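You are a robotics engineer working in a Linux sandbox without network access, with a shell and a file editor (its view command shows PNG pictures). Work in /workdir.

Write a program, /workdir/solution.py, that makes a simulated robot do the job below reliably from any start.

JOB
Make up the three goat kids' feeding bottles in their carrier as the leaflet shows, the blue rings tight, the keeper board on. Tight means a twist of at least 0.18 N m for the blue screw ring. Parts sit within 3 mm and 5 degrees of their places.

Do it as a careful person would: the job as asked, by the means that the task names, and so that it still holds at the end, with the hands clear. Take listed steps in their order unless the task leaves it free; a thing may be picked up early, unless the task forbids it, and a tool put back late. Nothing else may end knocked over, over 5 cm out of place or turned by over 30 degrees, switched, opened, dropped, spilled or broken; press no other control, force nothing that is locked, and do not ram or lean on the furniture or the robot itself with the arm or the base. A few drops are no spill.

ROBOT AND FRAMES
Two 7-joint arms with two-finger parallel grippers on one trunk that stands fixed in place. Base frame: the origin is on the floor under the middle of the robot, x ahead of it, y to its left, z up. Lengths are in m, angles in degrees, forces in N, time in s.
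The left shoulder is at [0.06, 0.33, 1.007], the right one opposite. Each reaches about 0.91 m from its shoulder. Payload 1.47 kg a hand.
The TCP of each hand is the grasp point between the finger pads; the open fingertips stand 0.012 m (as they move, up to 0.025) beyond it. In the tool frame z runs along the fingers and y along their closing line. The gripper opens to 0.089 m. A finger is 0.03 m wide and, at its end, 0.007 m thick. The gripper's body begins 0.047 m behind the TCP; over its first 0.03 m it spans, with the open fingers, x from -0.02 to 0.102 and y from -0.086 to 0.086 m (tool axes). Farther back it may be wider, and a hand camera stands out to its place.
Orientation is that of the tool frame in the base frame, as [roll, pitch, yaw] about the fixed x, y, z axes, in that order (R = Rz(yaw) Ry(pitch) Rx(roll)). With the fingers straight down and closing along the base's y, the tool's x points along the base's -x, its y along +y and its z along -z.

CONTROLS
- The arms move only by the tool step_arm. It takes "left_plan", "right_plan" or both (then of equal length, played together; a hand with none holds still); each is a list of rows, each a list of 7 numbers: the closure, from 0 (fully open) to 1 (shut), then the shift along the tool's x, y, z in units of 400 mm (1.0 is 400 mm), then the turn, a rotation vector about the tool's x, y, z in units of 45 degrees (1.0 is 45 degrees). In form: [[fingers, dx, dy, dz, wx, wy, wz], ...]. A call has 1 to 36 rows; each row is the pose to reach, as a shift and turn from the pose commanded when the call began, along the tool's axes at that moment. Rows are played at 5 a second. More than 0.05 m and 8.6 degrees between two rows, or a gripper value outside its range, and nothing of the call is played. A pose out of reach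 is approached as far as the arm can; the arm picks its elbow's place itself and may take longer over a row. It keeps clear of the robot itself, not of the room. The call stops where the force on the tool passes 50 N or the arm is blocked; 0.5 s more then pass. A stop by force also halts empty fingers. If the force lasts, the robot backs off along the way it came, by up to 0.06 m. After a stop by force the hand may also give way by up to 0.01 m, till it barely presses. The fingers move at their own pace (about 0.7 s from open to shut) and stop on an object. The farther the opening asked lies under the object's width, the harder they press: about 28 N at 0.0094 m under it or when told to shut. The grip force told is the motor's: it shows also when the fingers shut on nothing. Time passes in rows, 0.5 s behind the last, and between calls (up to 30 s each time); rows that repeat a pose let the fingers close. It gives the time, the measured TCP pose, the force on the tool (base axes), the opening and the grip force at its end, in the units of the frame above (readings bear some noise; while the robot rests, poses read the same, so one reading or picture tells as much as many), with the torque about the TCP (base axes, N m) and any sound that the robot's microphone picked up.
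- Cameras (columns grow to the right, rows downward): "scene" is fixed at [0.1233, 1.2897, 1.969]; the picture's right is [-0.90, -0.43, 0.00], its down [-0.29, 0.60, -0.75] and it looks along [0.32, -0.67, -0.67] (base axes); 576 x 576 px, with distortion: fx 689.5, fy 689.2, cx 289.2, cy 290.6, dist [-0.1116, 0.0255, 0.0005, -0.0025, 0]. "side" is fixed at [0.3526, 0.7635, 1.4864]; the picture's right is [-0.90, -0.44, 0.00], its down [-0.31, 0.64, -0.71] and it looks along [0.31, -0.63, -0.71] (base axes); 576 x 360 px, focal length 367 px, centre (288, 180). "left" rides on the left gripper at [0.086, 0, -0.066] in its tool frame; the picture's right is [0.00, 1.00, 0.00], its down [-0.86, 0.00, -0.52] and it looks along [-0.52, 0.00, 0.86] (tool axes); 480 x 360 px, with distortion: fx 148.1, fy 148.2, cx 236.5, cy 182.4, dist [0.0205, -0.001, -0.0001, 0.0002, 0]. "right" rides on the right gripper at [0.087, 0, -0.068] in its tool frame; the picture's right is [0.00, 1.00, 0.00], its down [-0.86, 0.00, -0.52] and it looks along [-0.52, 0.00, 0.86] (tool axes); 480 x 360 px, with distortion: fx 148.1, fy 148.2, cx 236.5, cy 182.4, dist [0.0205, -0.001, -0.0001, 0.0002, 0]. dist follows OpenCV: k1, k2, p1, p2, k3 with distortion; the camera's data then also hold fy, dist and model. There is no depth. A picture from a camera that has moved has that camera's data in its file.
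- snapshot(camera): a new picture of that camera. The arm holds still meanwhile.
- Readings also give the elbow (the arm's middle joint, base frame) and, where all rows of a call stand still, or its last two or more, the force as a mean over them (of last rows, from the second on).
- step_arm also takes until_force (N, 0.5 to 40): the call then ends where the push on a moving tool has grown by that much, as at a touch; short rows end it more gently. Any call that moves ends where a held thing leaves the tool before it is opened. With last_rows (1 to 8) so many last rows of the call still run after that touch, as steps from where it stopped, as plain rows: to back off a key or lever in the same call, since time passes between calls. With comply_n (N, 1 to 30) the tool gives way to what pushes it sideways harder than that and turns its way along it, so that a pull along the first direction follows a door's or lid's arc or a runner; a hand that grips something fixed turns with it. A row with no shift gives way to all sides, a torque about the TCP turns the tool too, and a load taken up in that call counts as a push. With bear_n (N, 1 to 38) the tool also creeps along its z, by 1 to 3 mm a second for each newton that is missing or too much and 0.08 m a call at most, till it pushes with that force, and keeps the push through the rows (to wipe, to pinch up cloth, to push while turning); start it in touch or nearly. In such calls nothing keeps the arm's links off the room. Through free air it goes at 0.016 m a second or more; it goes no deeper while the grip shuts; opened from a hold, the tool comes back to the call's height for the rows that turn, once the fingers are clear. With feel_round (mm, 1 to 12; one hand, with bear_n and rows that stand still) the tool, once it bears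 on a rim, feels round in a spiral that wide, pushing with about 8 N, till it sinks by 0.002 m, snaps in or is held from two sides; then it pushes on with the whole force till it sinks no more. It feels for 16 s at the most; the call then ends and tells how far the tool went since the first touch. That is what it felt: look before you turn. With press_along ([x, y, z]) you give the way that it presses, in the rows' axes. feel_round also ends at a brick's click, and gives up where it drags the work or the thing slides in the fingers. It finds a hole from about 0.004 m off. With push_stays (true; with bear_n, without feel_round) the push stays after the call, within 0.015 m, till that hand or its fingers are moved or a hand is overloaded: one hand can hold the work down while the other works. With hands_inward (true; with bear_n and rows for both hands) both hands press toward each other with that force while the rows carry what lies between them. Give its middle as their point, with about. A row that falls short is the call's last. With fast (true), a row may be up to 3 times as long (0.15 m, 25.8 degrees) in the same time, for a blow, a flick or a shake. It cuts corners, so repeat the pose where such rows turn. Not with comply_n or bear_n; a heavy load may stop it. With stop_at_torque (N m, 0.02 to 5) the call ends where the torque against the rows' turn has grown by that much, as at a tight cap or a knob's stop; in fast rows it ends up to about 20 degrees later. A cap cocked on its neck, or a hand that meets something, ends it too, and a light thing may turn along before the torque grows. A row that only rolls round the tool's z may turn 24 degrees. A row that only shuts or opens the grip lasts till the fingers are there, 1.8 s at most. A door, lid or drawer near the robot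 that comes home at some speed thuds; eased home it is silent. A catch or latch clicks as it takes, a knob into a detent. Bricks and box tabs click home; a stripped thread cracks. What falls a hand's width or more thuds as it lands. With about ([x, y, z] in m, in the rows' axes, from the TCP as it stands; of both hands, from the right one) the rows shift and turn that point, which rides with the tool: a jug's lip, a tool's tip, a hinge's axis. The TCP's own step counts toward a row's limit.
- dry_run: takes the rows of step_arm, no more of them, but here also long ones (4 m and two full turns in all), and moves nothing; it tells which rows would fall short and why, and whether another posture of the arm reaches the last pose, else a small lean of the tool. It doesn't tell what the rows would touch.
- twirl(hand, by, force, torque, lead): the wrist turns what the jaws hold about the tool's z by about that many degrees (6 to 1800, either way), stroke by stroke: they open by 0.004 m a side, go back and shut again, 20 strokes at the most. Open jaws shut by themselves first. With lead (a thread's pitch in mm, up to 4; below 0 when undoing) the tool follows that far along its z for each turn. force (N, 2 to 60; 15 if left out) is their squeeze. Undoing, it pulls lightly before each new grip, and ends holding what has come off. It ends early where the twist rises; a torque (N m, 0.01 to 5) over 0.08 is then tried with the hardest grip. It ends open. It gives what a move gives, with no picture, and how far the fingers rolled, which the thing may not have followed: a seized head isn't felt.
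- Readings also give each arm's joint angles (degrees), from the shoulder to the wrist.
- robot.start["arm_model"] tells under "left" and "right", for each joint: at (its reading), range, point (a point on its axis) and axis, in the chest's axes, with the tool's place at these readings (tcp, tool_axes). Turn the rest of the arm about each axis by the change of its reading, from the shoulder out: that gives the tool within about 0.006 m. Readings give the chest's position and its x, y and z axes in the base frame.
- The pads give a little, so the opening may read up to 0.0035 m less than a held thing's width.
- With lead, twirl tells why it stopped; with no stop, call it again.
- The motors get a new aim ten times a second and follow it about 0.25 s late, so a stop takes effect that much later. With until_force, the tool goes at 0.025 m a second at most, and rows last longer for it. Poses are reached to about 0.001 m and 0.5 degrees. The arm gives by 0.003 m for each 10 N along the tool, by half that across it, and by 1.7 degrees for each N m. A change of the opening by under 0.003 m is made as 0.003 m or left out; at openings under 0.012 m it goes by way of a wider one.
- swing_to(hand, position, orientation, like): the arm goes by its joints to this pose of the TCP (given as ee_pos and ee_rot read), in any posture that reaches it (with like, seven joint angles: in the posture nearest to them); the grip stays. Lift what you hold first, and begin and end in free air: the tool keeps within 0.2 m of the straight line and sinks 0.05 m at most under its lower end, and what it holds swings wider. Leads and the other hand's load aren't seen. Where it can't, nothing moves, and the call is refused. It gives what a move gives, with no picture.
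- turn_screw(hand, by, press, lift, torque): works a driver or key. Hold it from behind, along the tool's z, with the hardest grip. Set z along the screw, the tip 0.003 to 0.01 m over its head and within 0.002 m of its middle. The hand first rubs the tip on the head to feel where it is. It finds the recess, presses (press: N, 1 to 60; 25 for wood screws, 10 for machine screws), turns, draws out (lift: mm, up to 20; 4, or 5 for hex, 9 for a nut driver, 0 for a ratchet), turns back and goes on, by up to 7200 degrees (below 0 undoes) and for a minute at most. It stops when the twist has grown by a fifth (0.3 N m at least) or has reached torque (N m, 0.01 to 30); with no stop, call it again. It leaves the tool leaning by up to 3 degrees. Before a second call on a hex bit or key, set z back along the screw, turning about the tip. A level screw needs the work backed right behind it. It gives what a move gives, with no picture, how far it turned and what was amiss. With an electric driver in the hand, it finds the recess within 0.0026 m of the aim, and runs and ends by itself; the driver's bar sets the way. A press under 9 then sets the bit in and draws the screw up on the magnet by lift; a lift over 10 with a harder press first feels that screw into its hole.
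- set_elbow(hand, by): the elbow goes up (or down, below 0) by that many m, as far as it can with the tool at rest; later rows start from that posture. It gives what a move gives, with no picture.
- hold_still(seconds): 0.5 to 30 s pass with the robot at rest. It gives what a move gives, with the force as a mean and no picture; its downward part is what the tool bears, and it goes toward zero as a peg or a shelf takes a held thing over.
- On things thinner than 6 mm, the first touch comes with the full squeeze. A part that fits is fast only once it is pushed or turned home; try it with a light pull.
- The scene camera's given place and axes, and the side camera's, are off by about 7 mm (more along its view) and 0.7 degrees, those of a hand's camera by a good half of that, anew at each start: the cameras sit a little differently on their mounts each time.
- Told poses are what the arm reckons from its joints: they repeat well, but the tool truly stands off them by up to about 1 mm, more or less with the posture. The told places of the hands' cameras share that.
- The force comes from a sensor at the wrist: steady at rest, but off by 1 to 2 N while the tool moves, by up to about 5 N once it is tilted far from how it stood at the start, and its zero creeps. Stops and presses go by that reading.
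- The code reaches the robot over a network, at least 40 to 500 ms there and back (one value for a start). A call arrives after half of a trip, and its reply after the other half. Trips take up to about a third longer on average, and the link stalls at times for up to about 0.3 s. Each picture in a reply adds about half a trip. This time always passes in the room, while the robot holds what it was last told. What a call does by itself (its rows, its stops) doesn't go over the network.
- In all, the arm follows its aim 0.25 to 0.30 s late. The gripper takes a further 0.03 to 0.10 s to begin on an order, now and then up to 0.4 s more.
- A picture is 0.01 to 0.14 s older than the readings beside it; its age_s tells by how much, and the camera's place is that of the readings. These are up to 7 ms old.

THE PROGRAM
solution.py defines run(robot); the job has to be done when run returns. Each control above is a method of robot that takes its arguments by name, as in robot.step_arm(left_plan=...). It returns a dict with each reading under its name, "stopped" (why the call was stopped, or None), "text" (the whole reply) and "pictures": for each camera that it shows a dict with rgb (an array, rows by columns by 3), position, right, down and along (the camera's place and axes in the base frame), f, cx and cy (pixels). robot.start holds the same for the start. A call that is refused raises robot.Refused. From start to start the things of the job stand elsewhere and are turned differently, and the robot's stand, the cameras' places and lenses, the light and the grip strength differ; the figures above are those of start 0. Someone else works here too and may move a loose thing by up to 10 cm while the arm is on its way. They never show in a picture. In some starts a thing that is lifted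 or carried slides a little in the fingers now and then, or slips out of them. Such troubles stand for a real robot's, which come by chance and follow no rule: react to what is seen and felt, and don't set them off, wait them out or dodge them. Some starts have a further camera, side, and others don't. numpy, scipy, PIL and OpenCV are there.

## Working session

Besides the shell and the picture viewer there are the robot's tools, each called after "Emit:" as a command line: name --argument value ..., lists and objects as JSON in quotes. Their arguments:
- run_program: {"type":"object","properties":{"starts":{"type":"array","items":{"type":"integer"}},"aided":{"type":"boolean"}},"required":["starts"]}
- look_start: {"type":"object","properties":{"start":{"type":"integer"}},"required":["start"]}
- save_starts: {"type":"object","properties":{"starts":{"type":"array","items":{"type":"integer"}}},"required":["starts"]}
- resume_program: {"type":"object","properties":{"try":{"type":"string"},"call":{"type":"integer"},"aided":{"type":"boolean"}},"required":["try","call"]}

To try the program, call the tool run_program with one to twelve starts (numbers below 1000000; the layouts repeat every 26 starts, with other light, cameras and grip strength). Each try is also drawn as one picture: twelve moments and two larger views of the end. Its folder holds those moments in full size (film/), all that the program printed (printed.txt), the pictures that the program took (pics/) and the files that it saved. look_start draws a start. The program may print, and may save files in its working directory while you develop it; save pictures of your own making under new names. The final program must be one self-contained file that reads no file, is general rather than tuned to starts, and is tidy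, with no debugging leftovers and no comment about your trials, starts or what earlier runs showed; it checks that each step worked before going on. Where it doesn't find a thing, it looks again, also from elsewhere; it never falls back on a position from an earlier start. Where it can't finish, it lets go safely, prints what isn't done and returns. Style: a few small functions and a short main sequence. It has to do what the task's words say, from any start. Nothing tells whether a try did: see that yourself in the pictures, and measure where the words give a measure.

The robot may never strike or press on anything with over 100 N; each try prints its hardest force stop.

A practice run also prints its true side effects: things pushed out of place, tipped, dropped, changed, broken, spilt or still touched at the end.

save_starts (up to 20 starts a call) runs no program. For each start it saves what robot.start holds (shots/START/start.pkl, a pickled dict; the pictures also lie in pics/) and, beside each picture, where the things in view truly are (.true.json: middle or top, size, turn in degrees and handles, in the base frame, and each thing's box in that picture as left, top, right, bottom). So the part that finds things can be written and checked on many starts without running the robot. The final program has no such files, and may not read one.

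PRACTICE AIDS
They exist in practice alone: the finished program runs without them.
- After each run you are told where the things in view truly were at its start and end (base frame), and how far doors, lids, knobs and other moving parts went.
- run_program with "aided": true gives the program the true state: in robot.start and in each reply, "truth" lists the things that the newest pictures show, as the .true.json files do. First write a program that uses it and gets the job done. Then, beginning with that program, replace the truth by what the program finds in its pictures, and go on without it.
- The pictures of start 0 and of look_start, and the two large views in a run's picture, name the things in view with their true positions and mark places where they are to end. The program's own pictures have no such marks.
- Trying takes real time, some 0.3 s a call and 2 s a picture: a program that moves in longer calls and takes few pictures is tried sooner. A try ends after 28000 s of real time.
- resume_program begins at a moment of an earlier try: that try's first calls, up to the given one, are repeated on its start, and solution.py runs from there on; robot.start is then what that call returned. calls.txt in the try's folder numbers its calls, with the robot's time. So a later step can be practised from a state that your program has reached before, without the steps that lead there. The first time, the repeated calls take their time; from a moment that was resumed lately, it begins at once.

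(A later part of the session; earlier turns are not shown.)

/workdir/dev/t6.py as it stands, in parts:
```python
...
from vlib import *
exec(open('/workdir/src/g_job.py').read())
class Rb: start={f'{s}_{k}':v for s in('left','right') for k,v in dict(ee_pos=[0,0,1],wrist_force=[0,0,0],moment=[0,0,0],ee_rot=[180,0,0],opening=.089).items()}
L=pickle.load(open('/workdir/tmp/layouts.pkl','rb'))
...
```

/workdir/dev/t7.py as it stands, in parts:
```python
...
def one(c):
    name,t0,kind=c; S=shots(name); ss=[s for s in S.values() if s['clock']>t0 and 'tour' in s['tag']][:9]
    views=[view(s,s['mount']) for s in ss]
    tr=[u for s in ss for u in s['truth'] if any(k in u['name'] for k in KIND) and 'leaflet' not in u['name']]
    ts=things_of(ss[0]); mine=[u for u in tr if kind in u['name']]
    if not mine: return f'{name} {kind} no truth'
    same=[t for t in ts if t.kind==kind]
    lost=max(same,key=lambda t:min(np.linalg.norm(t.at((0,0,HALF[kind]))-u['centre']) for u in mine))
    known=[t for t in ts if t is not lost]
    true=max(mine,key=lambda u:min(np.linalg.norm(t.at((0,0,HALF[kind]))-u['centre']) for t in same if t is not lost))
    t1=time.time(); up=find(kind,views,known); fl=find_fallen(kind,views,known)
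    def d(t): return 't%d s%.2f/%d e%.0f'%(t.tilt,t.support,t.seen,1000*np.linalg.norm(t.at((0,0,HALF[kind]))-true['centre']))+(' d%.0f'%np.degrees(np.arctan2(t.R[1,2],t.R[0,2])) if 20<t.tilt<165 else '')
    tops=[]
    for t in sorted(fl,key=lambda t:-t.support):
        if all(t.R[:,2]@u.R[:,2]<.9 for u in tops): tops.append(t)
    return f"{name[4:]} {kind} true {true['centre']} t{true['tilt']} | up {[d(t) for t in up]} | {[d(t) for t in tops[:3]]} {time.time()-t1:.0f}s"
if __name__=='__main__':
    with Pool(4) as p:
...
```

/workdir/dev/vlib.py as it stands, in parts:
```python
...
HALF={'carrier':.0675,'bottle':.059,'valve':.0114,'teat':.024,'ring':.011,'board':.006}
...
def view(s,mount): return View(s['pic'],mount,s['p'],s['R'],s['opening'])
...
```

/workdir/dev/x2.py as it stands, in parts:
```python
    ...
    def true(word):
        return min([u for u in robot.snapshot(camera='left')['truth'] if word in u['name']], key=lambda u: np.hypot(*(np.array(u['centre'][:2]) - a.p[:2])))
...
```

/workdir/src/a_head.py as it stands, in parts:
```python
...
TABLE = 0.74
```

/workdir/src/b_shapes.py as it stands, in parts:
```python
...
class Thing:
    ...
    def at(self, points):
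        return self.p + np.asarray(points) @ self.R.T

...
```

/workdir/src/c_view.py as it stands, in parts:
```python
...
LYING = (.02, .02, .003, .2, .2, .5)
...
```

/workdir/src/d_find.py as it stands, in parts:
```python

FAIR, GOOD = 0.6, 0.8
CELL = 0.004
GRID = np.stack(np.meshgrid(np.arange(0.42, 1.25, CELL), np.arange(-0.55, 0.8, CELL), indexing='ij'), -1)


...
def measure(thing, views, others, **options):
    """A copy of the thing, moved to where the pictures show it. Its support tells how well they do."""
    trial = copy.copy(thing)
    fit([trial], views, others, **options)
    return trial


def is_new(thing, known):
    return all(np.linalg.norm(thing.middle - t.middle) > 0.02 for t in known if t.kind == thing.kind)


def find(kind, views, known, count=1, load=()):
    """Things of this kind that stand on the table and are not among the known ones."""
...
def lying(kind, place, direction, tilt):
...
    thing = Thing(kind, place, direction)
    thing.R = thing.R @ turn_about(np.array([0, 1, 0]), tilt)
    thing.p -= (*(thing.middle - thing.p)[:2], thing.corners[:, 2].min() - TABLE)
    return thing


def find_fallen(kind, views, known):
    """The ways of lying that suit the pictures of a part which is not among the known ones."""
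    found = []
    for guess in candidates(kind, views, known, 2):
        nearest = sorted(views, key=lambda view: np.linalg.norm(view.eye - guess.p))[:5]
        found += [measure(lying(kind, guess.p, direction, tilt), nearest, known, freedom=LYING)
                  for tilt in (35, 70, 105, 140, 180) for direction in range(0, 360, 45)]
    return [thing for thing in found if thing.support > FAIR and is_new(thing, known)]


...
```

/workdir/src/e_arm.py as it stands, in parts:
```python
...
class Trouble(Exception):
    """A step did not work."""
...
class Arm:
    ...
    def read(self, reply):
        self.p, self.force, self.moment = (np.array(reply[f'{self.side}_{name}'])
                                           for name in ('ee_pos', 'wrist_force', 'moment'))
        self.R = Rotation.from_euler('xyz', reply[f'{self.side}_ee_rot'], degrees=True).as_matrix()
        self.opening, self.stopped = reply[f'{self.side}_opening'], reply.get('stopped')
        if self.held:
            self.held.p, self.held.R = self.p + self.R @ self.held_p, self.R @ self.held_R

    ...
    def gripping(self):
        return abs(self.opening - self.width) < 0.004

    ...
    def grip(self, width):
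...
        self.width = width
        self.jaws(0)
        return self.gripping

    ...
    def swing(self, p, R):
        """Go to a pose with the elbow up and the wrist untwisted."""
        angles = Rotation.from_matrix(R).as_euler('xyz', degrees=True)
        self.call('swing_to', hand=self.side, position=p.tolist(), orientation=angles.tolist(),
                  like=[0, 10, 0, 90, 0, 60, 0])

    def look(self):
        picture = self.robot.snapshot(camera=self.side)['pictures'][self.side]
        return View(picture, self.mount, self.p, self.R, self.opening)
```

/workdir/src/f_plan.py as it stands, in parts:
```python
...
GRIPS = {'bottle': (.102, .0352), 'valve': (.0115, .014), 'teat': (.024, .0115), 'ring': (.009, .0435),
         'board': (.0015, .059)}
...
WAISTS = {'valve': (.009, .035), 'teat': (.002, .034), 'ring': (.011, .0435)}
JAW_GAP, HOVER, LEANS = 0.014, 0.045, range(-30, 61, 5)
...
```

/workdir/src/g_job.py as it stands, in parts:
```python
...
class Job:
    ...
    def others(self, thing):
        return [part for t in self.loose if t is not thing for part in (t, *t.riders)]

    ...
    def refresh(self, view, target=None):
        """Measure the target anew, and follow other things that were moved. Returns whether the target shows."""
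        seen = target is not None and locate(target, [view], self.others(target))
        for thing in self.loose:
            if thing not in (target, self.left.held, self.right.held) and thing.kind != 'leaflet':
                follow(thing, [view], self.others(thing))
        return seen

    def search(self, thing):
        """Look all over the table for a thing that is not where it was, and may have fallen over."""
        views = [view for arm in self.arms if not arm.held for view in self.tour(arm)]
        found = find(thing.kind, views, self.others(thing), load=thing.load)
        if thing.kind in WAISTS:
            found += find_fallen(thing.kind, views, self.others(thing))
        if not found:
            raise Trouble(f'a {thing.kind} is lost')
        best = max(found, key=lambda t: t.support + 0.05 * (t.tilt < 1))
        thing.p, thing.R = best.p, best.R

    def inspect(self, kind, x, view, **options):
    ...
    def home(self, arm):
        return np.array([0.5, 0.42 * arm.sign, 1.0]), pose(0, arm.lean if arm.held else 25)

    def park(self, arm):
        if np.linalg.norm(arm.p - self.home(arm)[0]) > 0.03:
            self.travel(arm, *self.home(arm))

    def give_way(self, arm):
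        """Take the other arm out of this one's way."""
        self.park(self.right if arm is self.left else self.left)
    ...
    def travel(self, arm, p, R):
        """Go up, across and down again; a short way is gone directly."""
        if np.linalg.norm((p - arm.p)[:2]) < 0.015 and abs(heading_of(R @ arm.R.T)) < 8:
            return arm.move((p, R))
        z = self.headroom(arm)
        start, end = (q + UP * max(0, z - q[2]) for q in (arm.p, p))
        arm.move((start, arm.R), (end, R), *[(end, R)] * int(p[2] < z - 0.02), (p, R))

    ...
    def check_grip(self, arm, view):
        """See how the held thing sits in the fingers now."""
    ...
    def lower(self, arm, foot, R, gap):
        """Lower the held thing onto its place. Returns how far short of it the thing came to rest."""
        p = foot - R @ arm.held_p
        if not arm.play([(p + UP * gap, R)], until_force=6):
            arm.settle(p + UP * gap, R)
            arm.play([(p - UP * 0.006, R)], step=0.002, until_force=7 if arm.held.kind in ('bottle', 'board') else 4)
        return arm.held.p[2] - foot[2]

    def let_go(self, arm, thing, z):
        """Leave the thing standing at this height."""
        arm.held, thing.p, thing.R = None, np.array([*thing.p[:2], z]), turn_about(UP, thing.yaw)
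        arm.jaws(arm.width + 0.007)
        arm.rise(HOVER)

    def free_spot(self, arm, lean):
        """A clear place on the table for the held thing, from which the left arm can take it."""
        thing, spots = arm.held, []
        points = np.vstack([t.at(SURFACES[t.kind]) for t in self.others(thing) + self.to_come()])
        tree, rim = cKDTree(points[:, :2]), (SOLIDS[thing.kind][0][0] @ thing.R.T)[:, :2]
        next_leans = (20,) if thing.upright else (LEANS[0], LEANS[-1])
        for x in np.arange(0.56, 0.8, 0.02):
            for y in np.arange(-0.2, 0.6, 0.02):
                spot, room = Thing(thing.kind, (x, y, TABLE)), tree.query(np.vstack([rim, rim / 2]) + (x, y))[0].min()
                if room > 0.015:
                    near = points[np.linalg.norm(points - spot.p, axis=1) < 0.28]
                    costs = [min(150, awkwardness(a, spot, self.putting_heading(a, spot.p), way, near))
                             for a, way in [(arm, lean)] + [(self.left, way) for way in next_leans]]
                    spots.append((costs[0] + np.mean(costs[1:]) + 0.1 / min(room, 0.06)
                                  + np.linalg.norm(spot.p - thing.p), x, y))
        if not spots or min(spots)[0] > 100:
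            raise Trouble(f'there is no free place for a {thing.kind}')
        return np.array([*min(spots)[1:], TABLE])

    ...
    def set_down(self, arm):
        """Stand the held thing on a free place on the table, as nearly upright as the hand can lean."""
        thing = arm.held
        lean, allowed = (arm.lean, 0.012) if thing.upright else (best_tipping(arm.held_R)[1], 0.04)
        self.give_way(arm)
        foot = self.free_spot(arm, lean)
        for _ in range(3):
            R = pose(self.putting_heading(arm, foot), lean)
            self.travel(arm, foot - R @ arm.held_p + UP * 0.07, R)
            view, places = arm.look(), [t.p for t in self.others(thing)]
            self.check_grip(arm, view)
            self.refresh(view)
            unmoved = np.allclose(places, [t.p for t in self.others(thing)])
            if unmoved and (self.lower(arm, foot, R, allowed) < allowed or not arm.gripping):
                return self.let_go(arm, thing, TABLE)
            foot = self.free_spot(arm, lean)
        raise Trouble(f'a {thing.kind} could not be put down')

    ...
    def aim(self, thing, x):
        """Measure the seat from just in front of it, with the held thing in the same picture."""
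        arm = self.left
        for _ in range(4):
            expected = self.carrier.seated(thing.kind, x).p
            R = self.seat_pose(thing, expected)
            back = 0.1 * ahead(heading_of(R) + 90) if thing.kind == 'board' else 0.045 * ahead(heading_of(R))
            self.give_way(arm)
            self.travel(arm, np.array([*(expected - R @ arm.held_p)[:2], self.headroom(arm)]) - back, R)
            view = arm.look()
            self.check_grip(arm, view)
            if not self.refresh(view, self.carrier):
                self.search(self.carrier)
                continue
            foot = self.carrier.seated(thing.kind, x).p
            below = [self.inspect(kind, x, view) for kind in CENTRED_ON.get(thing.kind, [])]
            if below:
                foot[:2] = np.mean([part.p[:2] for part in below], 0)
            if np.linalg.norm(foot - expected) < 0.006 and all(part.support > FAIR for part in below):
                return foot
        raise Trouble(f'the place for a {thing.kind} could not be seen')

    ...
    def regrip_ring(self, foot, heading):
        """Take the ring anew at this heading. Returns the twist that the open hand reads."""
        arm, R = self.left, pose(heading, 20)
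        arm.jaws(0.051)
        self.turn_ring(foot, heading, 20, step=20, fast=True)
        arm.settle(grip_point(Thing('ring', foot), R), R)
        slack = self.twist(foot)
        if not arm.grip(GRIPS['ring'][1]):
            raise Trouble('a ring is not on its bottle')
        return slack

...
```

```bash
cd /workdir && python3 - <<'E'
def sub(path, *pairs):
    s=open(path).read()
    for a,b in pairs:
        assert s.count(a)==1,(path,a,s.count(a))
        s=s.replace(a,b)
    open(path,'w').write(s)
sub('src/e_arm.py',
("        return abs(self.opening - self.width) < 0.004","        return 0.6 * self.width < self.opening < self.width + 0.004"),
("""        self.p, self.force, self.moment = (np.array(reply[f'{self.side}_{name}'])
                                           for name in ('ee_pos', 'wrist_force', 'moment'))""",
"""        self.p, self.force, self.moment, self.joints = (np.array(reply[f'{self.side}_{name}']) for name in (
            'ee_pos', 'wrist_force', 'moment', 'joint angles'))"""))
sub('src/d_find.py',
("""FAIR, GOOD = 0.6, 0.8
""","""FAIR, GOOD = 0.6, 0.8
# Tilts at which the small parts can rest on the table by themselves.
RESTS = {'valve': (0, 69, 134), 'teat': (0, 106), 'ring': (0, 90, 180)}
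"""),
("""def find_fallen(kind, views, known):
    \"\"\"The ways of lying that suit the pictures of a part which is not among the known ones.\"\"\"
    found = []
    for guess in candidates(kind, views, known, 2):
        nearest = sorted(views, key=lambda view: np.linalg.norm(view.eye - guess.p))[:5]
        found += [measure(lying(kind, guess.p, direction, tilt), nearest, known, freedom=LYING)
                  for tilt in (35, 70, 105, 140, 180) for direction in range(0, 360, 45)]
    return [thing for thing in found if thing.support > FAIR and is_new(thing, known)]
""","""def find_lost(thing, views, known):
    \"\"\"The best match for a thing that may stand, lie or lean anywhere; None if there is none.\"\"\"
    kind = thing.kind
    found = find(kind, views, known, 2, thing.load)
    for guess in candidates(kind, views, known, 2) if kind in RESTS else ():
        nearest = sorted(views, key=lambda view: np.linalg.norm(view.eye - guess.p))[:5]
        trials = [measure(lying(kind, guess.p, direction, tilt), nearest, known, freedom=LYING)
                  for tilt in (30, *RESTS[kind][1:]) for direction in range(0, 360, 45)]
        found += [t for t in trials if not t.upright or t.p[2] > TABLE + 0.008]
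    return max((t for t in found if t.support > FAIR and t.seen > 100 and is_new(t, known)), default=None,
               key=lambda t: t.support + 0.1 * any(abs(t.tilt - rest) < 10 for rest in RESTS.get(kind, ())))
"""))
sub('src/g_job.py',
("""        found = find(thing.kind, views, self.others(thing), load=thing.load)
        if thing.kind in WAISTS:
            found += find_fallen(thing.kind, views, self.others(thing))
        if not found:
            raise Trouble(f'a {thing.kind} is lost')
        best = max(found, key=lambda t: t.support + 0.05 * (t.tilt < 1))
        thing.p, thing.R = best.p, best.R
""","""        found = find_lost(thing, views, self.others(thing))
        if not found:
            raise Trouble(f'a {thing.kind} is lost')
        thing.p, thing.R = found.p, found.R
"""),
("""            self.travel(arm, *self.home(arm))
""","""            self.travel(arm, *self.home(arm))
        if abs(arm.joints[[0, 2]]).max() > 60 and not arm.held:
            arm.swing(*self.home(arm))
"""),
("""        next_leans = (20,) if thing.upright else (LEANS[0], LEANS[-1])
""","""        later = [(self.left, 20)] if thing.upright else [(arm, LEANS[0]), (arm, LEANS[-1])]
"""),
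("np.arange(-0.2, 0.6, 0.02)","np.arange(-0.32, 0.6, 0.02)"),
("for a, way in [(arm, lean)] + [(self.left, way) for way in next_leans]]","for a, way in [(arm, lean), *later]]"),
("""            view, places = arm.look(), [t.p for t in self.others(thing)]
            self.check_grip(arm, view)
            self.refresh(view)
            unmoved = np.allclose(places, [t.p for t in self.others(thing)])
            if unmoved and (self.lower(arm, foot, R, allowed) < allowed or not arm.gripping):
                return self.let_go(arm, thing, TABLE)
            foot = self.free_spot(arm, lean)
""","""            view = arm.look()
            self.check_grip(arm, view)
            self.refresh(view)
            planned, foot = foot, self.free_spot(arm, lean)
            if np.allclose(planned, foot) and (self.lower(arm, foot, R, allowed) < allowed or not arm.gripping):
                return self.let_go(arm, thing, TABLE)
"""),
("""        if not arm.grip(GRIPS['ring'][1]):
""","""        if not arm.grip(GRIPS['ring'][1]) or arm.opening < 0.04:
"""))
s=open('dev/t7.py').read()
a=s.index("    t1=time.time(); up=find"); b=s.index("if __name__")
s=s[:a]+'''    t1=time.time(); t=find_lost(lost,views,known)
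    def d(t): return 't%d s%.2f/%d e%.0f'%(t.tilt,t.support,t.seen,1000*np.linalg.norm(t.at((0,0,HALF[kind]))-true['centre']))+(' d%.0f'%np.degrees(np.arctan2(t.R[1,2],t.R[0,2])) if 20<t.tilt<165 else '')
    return f"{name[4:]} {kind} true {true['centre']} t{true['tilt']} | {t and d(t)} {time.time()-t1:.0f}s"
'''+s[b:].replace('Pool(4)','Pool(2)')
open('dev/t7.py','w').write(s)
E
sed -i "s/opening=.089)/opening=.089,**{'joint angles':[0]*7})/" dev/t6.py; OMP_NUM_THREADS=1 python3 dev/t7.py 023
```

```text
start13 valve true [0.686, -0.017, 0.751] t0 | t0 s0.81/228 e2 6s
start13 teat true [0.134, 0.115, 0.057] t106 | None 4s
start13 ring true [0.303, -0.007, 0.011] t180 | None 6s
start17 valve true [0.594, -0.063, 0.751] t0 | t0 s0.89/324 e1 6s
start17 teat true [0.2, -0.069, 0.057] t106 | None 4s
023_start17 ring no truth
start18 valve true [0.66, -0.025, 0.752] t134 | t133 s0.87/142 e1 d-2 6s
start18 teat true [0.241, 0.718, 0.024] t0 | None 4s
start18 ring true [0.627, -0.157, 0.751] t180 | t178 s0.77/248 e2 6s
start20 valve true [0.585, -0.041, 0.752] t4 | t0 s0.76/325 e1 6s
start20 teat true [0.517, -0.685, 0.011] t106 | None 4s
start20 ring true [0.725, -0.064, 0.751] t180 | t178 s0.88/346 e2 6s
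start21 valve true [0.929, 0.29, 0.012] t134 | None 6s
start21 teat true [0.67, -0.012, 0.766] t6 | t0 s0.71/127 e2 4s
start21 ring true [0.599, -0.032, 0.762] t90 | t90 s0.76/284 e0 d-71 5s
start22 valve true [0.637, 0.117, 0.752] t134 | t133 s0.80/169 e1 d-58 6s
start22 teat true [0.538, -0.226, 0.751] t106 | t107 s1.00/130 e2 d-174 4s
start22 ring true [0.566, 0.111, 0.763] t180 | t177 s0.83/302 e1 6s
```

```bash
cd /workdir && cat dev/mk && wc -l src/*.py dev/*.py && cat src/a_head.py src/b_shapes.py src/c_view.py
```

```text
#!/bin/bash
# dev/mk [h] : build solution.py (h = with the dev harness)
cd /workdir; cat src/*.py > solution.py; [ "$1" = h ] && cat dev/harness.py >> solution.py; python3 -m py_compile solution.py; wc -l solution.py
    15 src/a_head.py
    98 src/b_shapes.py
   157 src/c_view.py
   115 src/d_find.py
   120 src/e_arm.py
    77 src/f_plan.py
   470 src/g_job.py
    32 dev/acc.py
    64 dev/base.py
    24 dev/drops.py
    19 dev/e1.py
    30 dev/e2.py
    74 dev/e3.py
    51 dev/e3lib.py
    22 dev/e4.py
    10 dev/e4lib.py
    18 dev/e5.py
    54 dev/e6.py
    95 dev/harness.py
    15 dev/mont.py
    25 dev/moves.py
    17 dev/prof.py
    56 dev/shape.py
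    25 dev/show.py
    23 dev/t1.py
    34 dev/t2.py
    26 dev/t3.py
    26 dev/t4.py
    26 dev/t5.py
    11 dev/t6.py
    25 dev/t7.py
    28 dev/vlib.py
    17 dev/x1.py
    18 dev/x2.py
    20 dev/x3.py
    20 dev/x4.py
    26 dev/x5.py
  1983 total
"""Make up three feeding bottles in their carrier: bottles, valves, teats, rings, keeper board.

Things are found by colour in the hand cameras and measured by fitting their outlines to edges.
The left arm assembles; the right arm passes it whatever it cannot take itself.
"""
import copy
from contextlib import suppress

import cv2
import numpy as np
from scipy.spatial import cKDTree
from scipy.spatial.transform import Rotation

UP = np.array([0.0, 0.0, 1.0])
TABLE = 0.74


# ---------------------------------------------------------------- shapes

def disc(radius, z, x=0.0):
    a = np.linspace(0, 2 * np.pi, 32, endpoint=False)
    return np.column_stack([x + radius * np.cos(a), radius * np.sin(a), np.full(32, z)])


def slab(half_x, half_y, z, x=0.0, corner=0.0002):
    """A rectangle with rounded corners."""
    a = np.radians([q + d for q in (0, 90, 180, 270) for d in (0.01, 30, 60, 89.99)])
    xs = np.sign(np.cos(a)) * (half_x - corner) + corner * np.cos(a)
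    ys = np.sign(np.sin(a)) * (half_y - corner) + corner * np.sin(a)
    return np.column_stack([x + xs, ys, np.full(16, z)])


POCKETS, POSTS = (-0.084, 0.0, 0.084), (-0.128, 0.128)
# Height of each part's foot over the carrier's when it is home.
SEATS = {'bottle': .015, 'valve': .125, 'teat': .135, 'ring': .119, 'board': .116}
# Convex pieces of each kind, as stacks of outlines over the middle of its foot.
SOLIDS = {
    'bottle': [[slab(.026, .026, .004, corner=.0083), slab(.026, .026, .0874, corner=.0083), disc(.0217, .097)],
               [disc(.0177, .097), disc(.0177, .118)]],
    'valve': [[disc(.0175, .0083), disc(.0175, .0102)], [disc(.008, .0102), disc(.007, .0225)],
              [disc(.0144, 0), disc(.0144, .0083)]],
    'teat': [[disc(.017, 0), disc(.017, .004)], [disc(.011, .004), disc(.011, .018), disc(.0068, .0296)],
             [disc(.0064, .0296), disc(.0067, .042), disc(.0035, .0478)]],
    'ring': [[disc(.0214, 0), disc(.0214, .022)]],
    'board': [[slab(.1423, .0296, .011)]],
    'carrier': [[slab(.1418, .0389, .003), slab(.1418, .0389, .0522)]]
    + [[disc(.0096, .0522, x), disc(.0096, .1164, x)] for x in POSTS],
    'leaflet': [[slab(.21, .008, 0) - (0, .0885, 0)], [slab(.21, .0965, 0), slab(.21, .002, .265) + (0, .028, 0)]]}
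# Rims of the openings in their tops.
OPENINGS = {'bottle': [disc(.0147, .118)], 'ring': [disc(.0112, .022)],
            'board': [disc(.024, .011, x) for x in POCKETS],
            'carrier': [slab(.0266, .0268, .0495, x) for x in POCKETS]}
# Colours are taken relative to the table's. CHANNEL is the mix of red, green and blue in which a kind
# stands out; HUE is its log(red / green) and log(blue / green), and how far a pixel may be off them.
CHANNEL = {'bottle': (0, 0, 1), 'valve': (.5, .5, -1), 'teat': (1, -1, 0), 'ring': (-.5, -.5, 1),
           'board': (1, -1, 0), 'carrier': (1, 0, -1), 'leaflet': (2, -2, 0)}
HUE = {'bottle': (.17, .13, .08), 'valve': (.32, -.6, .28), 'teat': (.95, .02, .28), 'ring': (-.18, .54, .28),
       'board': (.51, .05, .14), 'carrier': (.4, -.18, .14), 'leaflet': (.24, .07, .13)}
TABLE_TO_GRIPPER = np.float32([0.494, 0.58, 0.496])
YAWS = {'bottle': range(-125, -45, 15), 'board': range(-180, 0, 4), 'carrier': range(-180, 0, 4),
        'leaflet': range(-130, -49, 4)}


class Thing:
    """A part, with the middle of its foot and its axes in the base frame.

    The carrier's load lists the parts fitted so far, each as its kind and its place along the carrier."""

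    def __init__(self, kind, p, yaw=0.0, load=()):
        self.kind, self.p, self.R, self.load = kind, np.array(p, float), turn_about(UP, yaw), list(load)

    @property
    def yaw(self):
        return heading_of(self.R)

    @property
    def tilt(self):
        return np.degrees(np.arccos(np.clip(self.R[2, 2], -1, 1)))

    @property
    def upright(self):
        return self.tilt < 20

    def at(self, points):
        return self.p + np.asarray(points) @ self.R.T

    @property
    def corners(self):
        return self.at(np.vstack([outline for stack in SOLIDS[self.kind] for outline in stack]))

    @property
    def middle(self):
        return self.corners.mean(0)

    def seated(self, kind, x):
        return Thing(kind, self.at((x, 0, SEATS[kind])), self.yaw)

    @property
    def riders(self):
        return [self.seated(*entry) for entry in self.load]


def turn_about(axis, degrees):
    return Rotation.from_rotvec(axis * degrees, degrees=True).as_matrix()


def heading_of(R):
    return np.degrees(np.arctan2(R[1, 0], R[0, 0]))


def fingertip(opening):
    """How far the fingertips stand beyond the TCP."""
    return 0.055 * np.sqrt(1 - (0.64 - (0.089 - opening) / 0.11) ** 2) - 0.0302


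# ---------------------------------------------------------------- pictures

class View:
    """A picture of a hand camera. mount is the camera's shift and turn on its bracket."""

    def __init__(self, picture, mount, p, R, opening):
        self.picture, self.mount, self.p, self.R, self.opening = picture, mount, p, R, opening
        rgb = cv2.GaussianBlur(picture['rgb'].astype(np.float32), (0, 0), 0.7)
        self.rgb = rgb / (rgb[325:355, 200:280].mean((0, 1)) * TABLE_TO_GRIPPER)
        self.told_axes = np.array([picture['right'], picture['down'], picture['along']])

    def coloured_like(self, kind):
        red, green, blue = np.log(self.rgb + 0.03).transpose(2, 0, 1)
        u, v, tolerance = HUE[kind]
        bright = green > (-0.3 if kind == 'bottle' else -3)
        return np.float32(bright & (np.hypot(red - green - u, blue - green - v) < tolerance))

    @property
    def eye(self):
        return self.picture['position'] + self.mount[:3] @ self.told_axes

    def project(self, points):
        pic = self.picture
        d = (points - self.eye) @ (self.told_axes.T @ Rotation.from_rotvec(self.mount[3:]).as_matrix())
        x, y = (np.clip(d[..., k] / np.maximum(d[..., 2], 1e-3), -2.5, 2.5) for k in (0, 1))
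        k1, k2, p1, p2, k3 = pic['dist']
        r = x * x + y * y
        grow = 1 + r * (k1 + r * (k2 + r * k3))
        return np.stack([pic['cx'] + pic['f'] * (x * grow + 2 * p1 * x * y + p2 * (r + 2 * x * x)),
                         pic['cy'] + pic['fy'] * (y * grow + 2 * p2 * x * y + p1 * (r + 2 * y * y))], -1)

    def hull(self, points):
        """The points that make up the outline of a convex piece, and their pixels."""
        pixels = self.project(points).astype(np.float32)
        order = cv2.convexHull(pixels, returnPoints=False)[:, 0]
        return points[order], pixels[order]

    def paint(self, image, points, value):
        cv2.fillConvexPoly(image, np.int32(self.hull(points)[1] * 16), value, shift=4)

    def cover(self, things):
        """For each pixel, the height of the tallest known thing in it; the gripper counts as infinite."""
        image = np.zeros(self.rgb.shape[:2], np.float32)
        pieces = [t.at(np.vstack(s)) for t in things for s in SOLIDS[t.kind]]
        for points in sorted(pieces, key=lambda s: s[:, 2].max()):
            self.paint(image, points, float(points[:, 2].max()))
        inner, tip = self.opening / 2, fingertip(self.opening)
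        for side in (-1, 1):
            pad = [(x, side * (inner + y), tip + z) for x in (-.015, .015)
                   for y, z in ((0, 0), (.007, 0), (.0085, -.008), (0, -.045), (.0085, -.045))]
            link = [(x, side * y, z) for x in (-.016, .016) for y, z in (
                (inner + .004, tip - .036), (inner + .017, tip - .036), (.02, -.06), (.3 * inner + .055, -.06))]
            for piece in (pad, link):
                self.paint(image, self.p + np.array(piece) @ self.R.T, 9.0)
        image[288:] = 9.0
        return cv2.dilate(image, np.ones((3, 3)))


def sample(image, pixels, outside=0.0):
    shape = pixels.shape[:-1] + image.shape[2:]
    if not pixels.size:
        return np.zeros(shape)
    grid = np.float32(pixels).reshape(len(pixels), -1, 2)
    return cv2.remap(image, grid, None, cv2.INTER_LINEAR, borderValue=(outside,) * 3).reshape(shape)


def trace(view, points):
    """Places about 2 pixels apart on a convex piece's outline, with their outward normals."""
    corners, pixels = view.hull(points)
    steps = np.roll(pixels, -1, 0) - pixels
    lengths = np.hypot(*steps.T) + 1e-6
    run = np.concatenate([[0], np.cumsum(lengths)])
    along = np.arange(0, run[-1], max(2.0, run[-1] / 300))
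    k = np.searchsorted(run, along, 'right') - 1
    share = ((along - run[k]) / lengths[k])[:, None]
    places = corners[k] + share * (np.roll(corners, -1, 0) - corners)[k]
    return places, np.column_stack([steps[k, 1], -steps[k, 0]]) / lengths[k, None]


def outlines(view, thing, cover):
    """Places on the thing's visible edges, and the normals that point off it."""
    solids = [thing.at(np.vstack(s)) for s in SOLIDS[thing.kind]]
    body = np.zeros_like(cover)
    for points in solids:
        view.paint(body, points, 1.0)
    places, normals = map(np.vstack, zip(*(trace(view, points) for points in solids)))
    outer = sample(body, view.project(places) + 2 * normals) < 0.5
    places, normals = places[outer], normals[outer]
    for rim in OPENINGS.get(thing.kind, []):
        more, outward = trace(view, thing.at(rim))
        places, normals = np.vstack([places, more]), np.vstack([normals, -outward])
    visible = sample(cover, view.project(places), 9.0) < places[:, 2] + 0.001
    return places[visible], normals[visible]


def edge_offsets(view, places, normals, kind, reach):
    """How far along each normal the picture's nearest strong edge lies (NaN for none)."""
    steps = np.arange(-reach - 1, reach + 1.1, 0.5)
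    pixels = view.project(places)[:, None] + normals[:, None] * steps[:, None]
    profile = sample(view.rgb, pixels, np.nan) @ CHANNEL[kind]
    drop = np.nan_to_num(profile[:, :-2] - profile[:, 2:])
    before, here, after = drop[:, :-2], drop[:, 1:-1], drop[:, 2:]
    steps = steps[2:-2]
    peaks = np.where((here >= before) & (here > after) & (here > 0.035), here, 0)
    best = np.arange(len(places)), np.argmax(peaks / (1 + (steps / reach) ** 2), 1)
    shift = 0.25 * (after - before)[best] / np.maximum((2 * here - before - after)[best], 1e-6)
    return np.where(peaks[best] > 0, steps[best[1]] + shift, np.nan)


def edge_equations(view, thing, cover, reach, pivot):
    """Edge offsets (in pixels or mm, whichever is coarser), and their slopes by pose and mount."""
    places, normals = outlines(view, thing, cover)
    if not len(places):
        return np.zeros((0, 13))
    slopes = view.project(places + 1e-4 * np.eye(3)[:, None]) - view.project(places)
    g = (slopes * normals).sum(-1).T / 1e-4
    rows = np.column_stack([edge_offsets(view, places, normals, thing.kind, reach), g, np.cross(places - pivot, g),
                            -g @ view.told_axes.T, -np.cross(places - view.eye, g) @ view.told_axes.T])
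    return rows / np.maximum(1, np.linalg.norm(g, axis=1) / 1000)[:, None]


# How far a fit may expect to shift (m) and turn (rad) a thing.
STANDING = (.05, .05, 1e-5, 1e-5, 1e-5, .5)
LYING = (.02, .02, .003, .2, .2, .5)
IN_HAND = (.0015, .0015, .005, .02, .02, .02)
ON_SEAT = (.004, .004, .006, .05, .05, .2)


def fit(things, views, others=(), freedom=STANDING, mount=False, reaches=(6, 4, 3, 2, 2, 2)):
    """Move the things (and the camera's mount) until their outlines lie on edges.

    Sets each thing's support: the share of its visible outline that met an edge."""
    size = 6 * len(things) + 6
    spread = np.concatenate([np.tile(freedom, len(things)), np.repeat([.004, .007] if mount else [1e-6] * 2, 3)])
    moved = np.zeros(size)
    for reach in reaches:
        normal, right = np.diag(spread ** -2.0), -moved / spread ** 2
        for k, thing in enumerate(things):
            riders = thing.riders
            scene = [*things, *others, *riders]
            rows = np.vstack([edge_equations(v, part, v.cover([t for t in scene if t is not part]), reach, thing.p)
                              for v in views for part in (thing, *riders)])
            thing.seen = len(rows)
            rows = rows[np.isfinite(rows[:, 0])]
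            thing.support = (abs(rows[:, 0]) < 1).sum() / max(thing.seen, 20)
            weighted = rows[:, 1:].T / (1 + (3 * rows[:, 0] / reach) ** 2)
            index = np.r_[6 * k:6 * k + 6, size - 6:size]
            normal[np.ix_(index, index)] += weighted @ rows[:, 1:]
            right[index] += weighted @ rows[:, 0]
        step = np.linalg.solve(normal, right)
        moved += step
        for thing, change in zip(things, step.reshape(-1, 6)):
            thing.p, thing.R = thing.p + change[:3], Rotation.from_rotvec(change[3:]).as_matrix() @ thing.R
        if mount:
            views[0].mount += step[-6:]
```

```bash
cd /workdir && cat src/d_find.py src/e_arm.py
```

```text
FAIR, GOOD = 0.6, 0.8
# Tilts at which the small parts can rest on the table by themselves.
RESTS = {'valve': (0, 69, 134), 'teat': (0, 106), 'ring': (0, 90, 180)}
CELL = 0.004
GRID = np.stack(np.meshgrid(np.arange(0.42, 1.25, CELL), np.arange(-0.55, 0.8, CELL), indexing='ij'), -1)


def colour_map(kinds, views, known, z):
    """For each grid cell at this height, the share of the views in which it has one of the kinds' colours."""
    places = np.dstack([GRID, np.full(GRID.shape[:2], z)])
    votes, seen = 0.03, 0.1
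    for view in views:
        pixels = view.project(places)
        free = sample(view.cover(known), pixels, 9.0) < z
        coloured = np.max([view.coloured_like(kind) for kind in kinds], 0)
        votes, seen = votes + free * sample(coloured, pixels), seen + free
    return np.float32(votes / seen)


def stencil(outline, yaw, openings=()):
    half = int(np.hypot(*outline[:, :2].T).max() / CELL) + 5
    image = np.zeros((2 * half + 1,) * 2, np.float32)
    for value, rim in [(1.0, outline)] + [(0.0, rim) for rim in openings]:
        cells = (rim @ turn_about(UP, yaw).T)[:, 1::-1] / CELL + half
        cv2.fillConvexPoly(image, np.int32(cells * 16), value, shift=4)
    return image


def candidates(kind, views, known, count, load=()):
    """The places on the table where the kind's colour best fills its shape, and no more than that."""
    layers = SOLIDS[kind][0]
    maps = [colour_map({kind, *(k for k, _ in load)}, views, known, TABLE + o[0, 2]) for o in layers]
    yaws, scores = YAWS.get(kind, [0]), []
    for yaw in yaws:
        score = 0
        for outline, image in zip(layers, maps):
            inside = stencil(outline, yaw, OPENINGS[kind] if kind == 'board' else ())
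            around = cv2.dilate(inside, np.ones((7, 7))) - cv2.dilate(inside, np.ones((3, 3)))
            score = score + cv2.filter2D(image, -1, inside / inside.sum() - 0.6 * around / around.sum())
        scores.append(score / len(layers))
    best, found = np.max(scores, 0) * (GRID[..., 0] > (0.75 if kind == 'leaflet' else 0.5)), []
    while len(found) < count and best.max() > 0.2:
        cell = np.unravel_index(best.argmax(), best.shape)
        found.append(Thing(kind, [*GRID[cell], TABLE], yaws[np.argmax([s[cell] for s in scores])]))
        best[np.linalg.norm(GRID - GRID[cell], axis=2) < 0.035] = 0
    return found


def measure(thing, views, others, **options):
    """A copy of the thing, moved to where the pictures show it. Its support tells how well they do."""
    trial = copy.copy(thing)
    fit([trial], views, others, **options)
    return trial


def is_new(thing, known):
    return all(np.linalg.norm(thing.middle - t.middle) > 0.02 for t in known if t.kind == thing.kind)


def find(kind, views, known, count=1, load=()):
    """Things of this kind that stand on the table and are not among the known ones."""
    found = []
    shifts = (*POCKETS, -0.015, 0.015) if kind in ('carrier', 'board') else (0,)
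    for guess in candidates(kind, views, known, count + 3, load) if count else ():
        thing = max((measure(Thing(kind, guess.at((x, 0, 0)), guess.yaw, load), views, known + found,
                             reaches=(10, 6, 4, 3, 2, 2)) for x in shifts), key=lambda t: t.support)
        if kind == 'bottle':
            thing.R = turn_about(UP, (thing.yaw + 135) % 90 - 135)
        if thing.support > FAIR and is_new(thing, known + found):
            found.append(thing)
        if len(found) == count:
            break
    return found


def lying(kind, place, direction, tilt):
    """A part that lies on the table at this place, its top tilted toward the direction."""
    thing = Thing(kind, place, direction)
    thing.R = thing.R @ turn_about(np.array([0, 1, 0]), tilt)
    thing.p -= (*(thing.middle - thing.p)[:2], thing.corners[:, 2].min() - TABLE)
    return thing


def find_lost(thing, views, known):
    """The best match for a thing that may stand, lie or lean anywhere; None if there is none."""
    kind = thing.kind
    found = find(kind, views, known, 2, thing.load)
    for guess in candidates(kind, views, known, 2) if kind in RESTS else ():
        nearest = sorted(views, key=lambda view: np.linalg.norm(view.eye - guess.p))[:5]
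        trials = [measure(lying(kind, guess.p, direction, tilt), nearest, known, freedom=LYING)
                  for tilt in (30, *RESTS[kind][1:]) for direction in range(0, 360, 45)]
        found += [t for t in trials if not t.upright or t.p[2] > TABLE + 0.008]
    return max((t for t in found if t.support > FAIR and t.seen > 100 and is_new(t, known)), default=None,
               key=lambda t: t.support + 0.1 * any(abs(t.tilt - rest) < 10 for rest in RESTS.get(kind, ())))


def locate(thing, views, others):
    """Update the thing's pose: near its place if it shows well there, else wherever it shows best."""
    best = measure(thing, views, others)
    if best.support < GOOD or np.linalg.norm(best.p - thing.p) > 0.004:
        best = max([best, *find(thing.kind, views, others, load=thing.load)], key=lambda t: t.support)
    if best.support > FAIR:
        thing.p, thing.R = best.p, best.R
    return best.support > FAIR


def follow(thing, views, others):
    """Update the pose of a thing at the side of the pictures, only if they show plainly that it was moved."""
    here = measure(thing, views, others, reaches=(4, 2))
    if here.seen > 30 and here.support < 0.4:
        for found in find(thing.kind, views, others, load=thing.load):
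            if found.support > GOOD and found.seen > 30:
                thing.p, thing.R = found.p, found.R


# ---------------------------------------------------------------- arms

class Trouble(Exception):
    """A step did not work."""


def pose(heading, lean):
    """Tool axes: the fingers lean from straight down toward the heading, the camera on the far side."""
    return turn_about(UP, heading) @ turn_about(np.array([0, 1, 0]), -lean) @ np.diag([1.0, -1.0, -1.0])


def ahead(heading):
    return turn_about(UP, heading)[:, 0]


class Arm:
    def __init__(self, robot, side):
        self.robot, self.side, self.sign = robot, side, 1 if side == 'left' else -1
        self.shoulder = np.array([0.06, 0.33 * self.sign, 1.007])
        self.mount, self.closure, self.width, self.held = np.zeros(6), 0.0, 0.0, None
        self.read(robot.start)

    def read(self, reply):
        self.p, self.force, self.moment, self.joints = (np.array(reply[f'{self.side}_{name}']) for name in (
            'ee_pos', 'wrist_force', 'moment', 'joint angles'))
        self.R = Rotation.from_euler('xyz', reply[f'{self.side}_ee_rot'], degrees=True).as_matrix()
        self.opening, self.stopped = reply[f'{self.side}_opening'], reply.get('stopped')
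        if self.held:
            self.held.p, self.held.R = self.p + self.R @ self.held_p, self.R @ self.held_R

    def call(self, control, **arguments):
        try:
            self.read(getattr(self.robot, control)(**arguments))
        except self.robot.Refused as refusal:
            raise Trouble(f'the {self.side} arm refused a move: {refusal}') from None

    @property
    def heading(self):
        return heading_of(self.R)

    @property
    def lean(self):
        return np.degrees(np.arcsin(self.R[2, 0]))

    @property
    def gripping(self):
        return 0.6 * self.width < self.opening < self.width + 0.004

    def hold(self, thing):
        self.held, self.held_p, self.held_R = thing, self.R.T @ (thing.p - self.p), self.R.T @ thing.R

    def bearing(self, p):
        return np.degrees(np.arctan2(*(p - self.shoulder)[1::-1]))

    def spare_reach(self, p, R):
        wrist = p - 0.247 * R[:, 2] - self.shoulder
        along = wrist @ R[:, 2]
        return 0.649 - np.hypot(along, np.linalg.norm(wrist - along * R[:, 2]) - 0.076)

    def within_reach(self, p, R):
        while self.spare_reach(p, R) < 0.003:
            p = p - 0.001 * ahead(self.bearing(p))
        return p

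    def play(self, way, step=0.04, turn=8.0, **options):
        """Go through the poses in turn. Returns why the arm stopped early, if it did."""
        poses, p0, R0 = [], self.p, self.R
        for p, R in way:
            spin = Rotation.from_matrix(R @ R0.T).as_rotvec(degrees=True)
            count = int(max(np.linalg.norm(p - p0) / step, np.linalg.norm(spin) / turn) + 0.999) or 1
            poses += [(p0 + (p - p0) * s, turn_about(spin, s) @ R0) for s in np.arange(1, count + 1) / count]
            p0, R0 = p, R
        for first in range(0, len(poses), 36):
            rows = [[self.closure, *self.R.T @ (self.within_reach(p, R) - self.p) / 0.4,
                     *Rotation.from_matrix(self.R.T @ R).as_rotvec(degrees=True) / 45]
                    for p, R in poses[first:first + 36]]
            self.call('step_arm', **{f'{self.side}_plan': np.array(rows).tolist()}, **options)
            if self.stopped:
                break
        return self.stopped

    def move(self, *way, **options):
        """Move through free air."""
        if self.play([*way, way[-1]], **options):
            raise Trouble(f'the {self.side} arm stopped: {self.stopped}')
        if np.linalg.norm(self.within_reach(*way[-1]) - self.p) > 0.008:
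            raise Trouble(f'the {self.side} arm fell short')

    def settle(self, p, R):
        for _ in range(3):
            if np.linalg.norm(self.within_reach(p, R) - self.p) > 0.0005:
                self.move((p, R), step=0.02)

    def rise(self, by):
        self.move((self.p + UP * by, self.R))

    def jaws(self, width):
        self.closure = float(np.clip(1 - width / 0.089, 0, 1))
        self.call('step_arm', **{f'{self.side}_plan': [[self.closure, 0, 0, 0, 0, 0, 0]]})

    def grip(self, width):
        """Shut the jaws. Returns whether they stopped on something of this width."""
        self.width = width
        self.jaws(0)
        return self.gripping

    def rest(self):
        self.call('hold_still', seconds=0.5)

    def swing(self, p, R):
        """Go to a pose with the elbow up and the wrist untwisted."""
        angles = Rotation.from_matrix(R).as_euler('xyz', degrees=True)
        self.call('swing_to', hand=self.side, position=p.tolist(), orientation=angles.tolist(),
                  like=[0, 10, 0, 90, 0, 60, 0])

    def look(self):
        picture = self.robot.snapshot(camera=self.side)['pictures'][self.side]
        return View(picture, self.mount, self.p, self.R, self.opening)
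```

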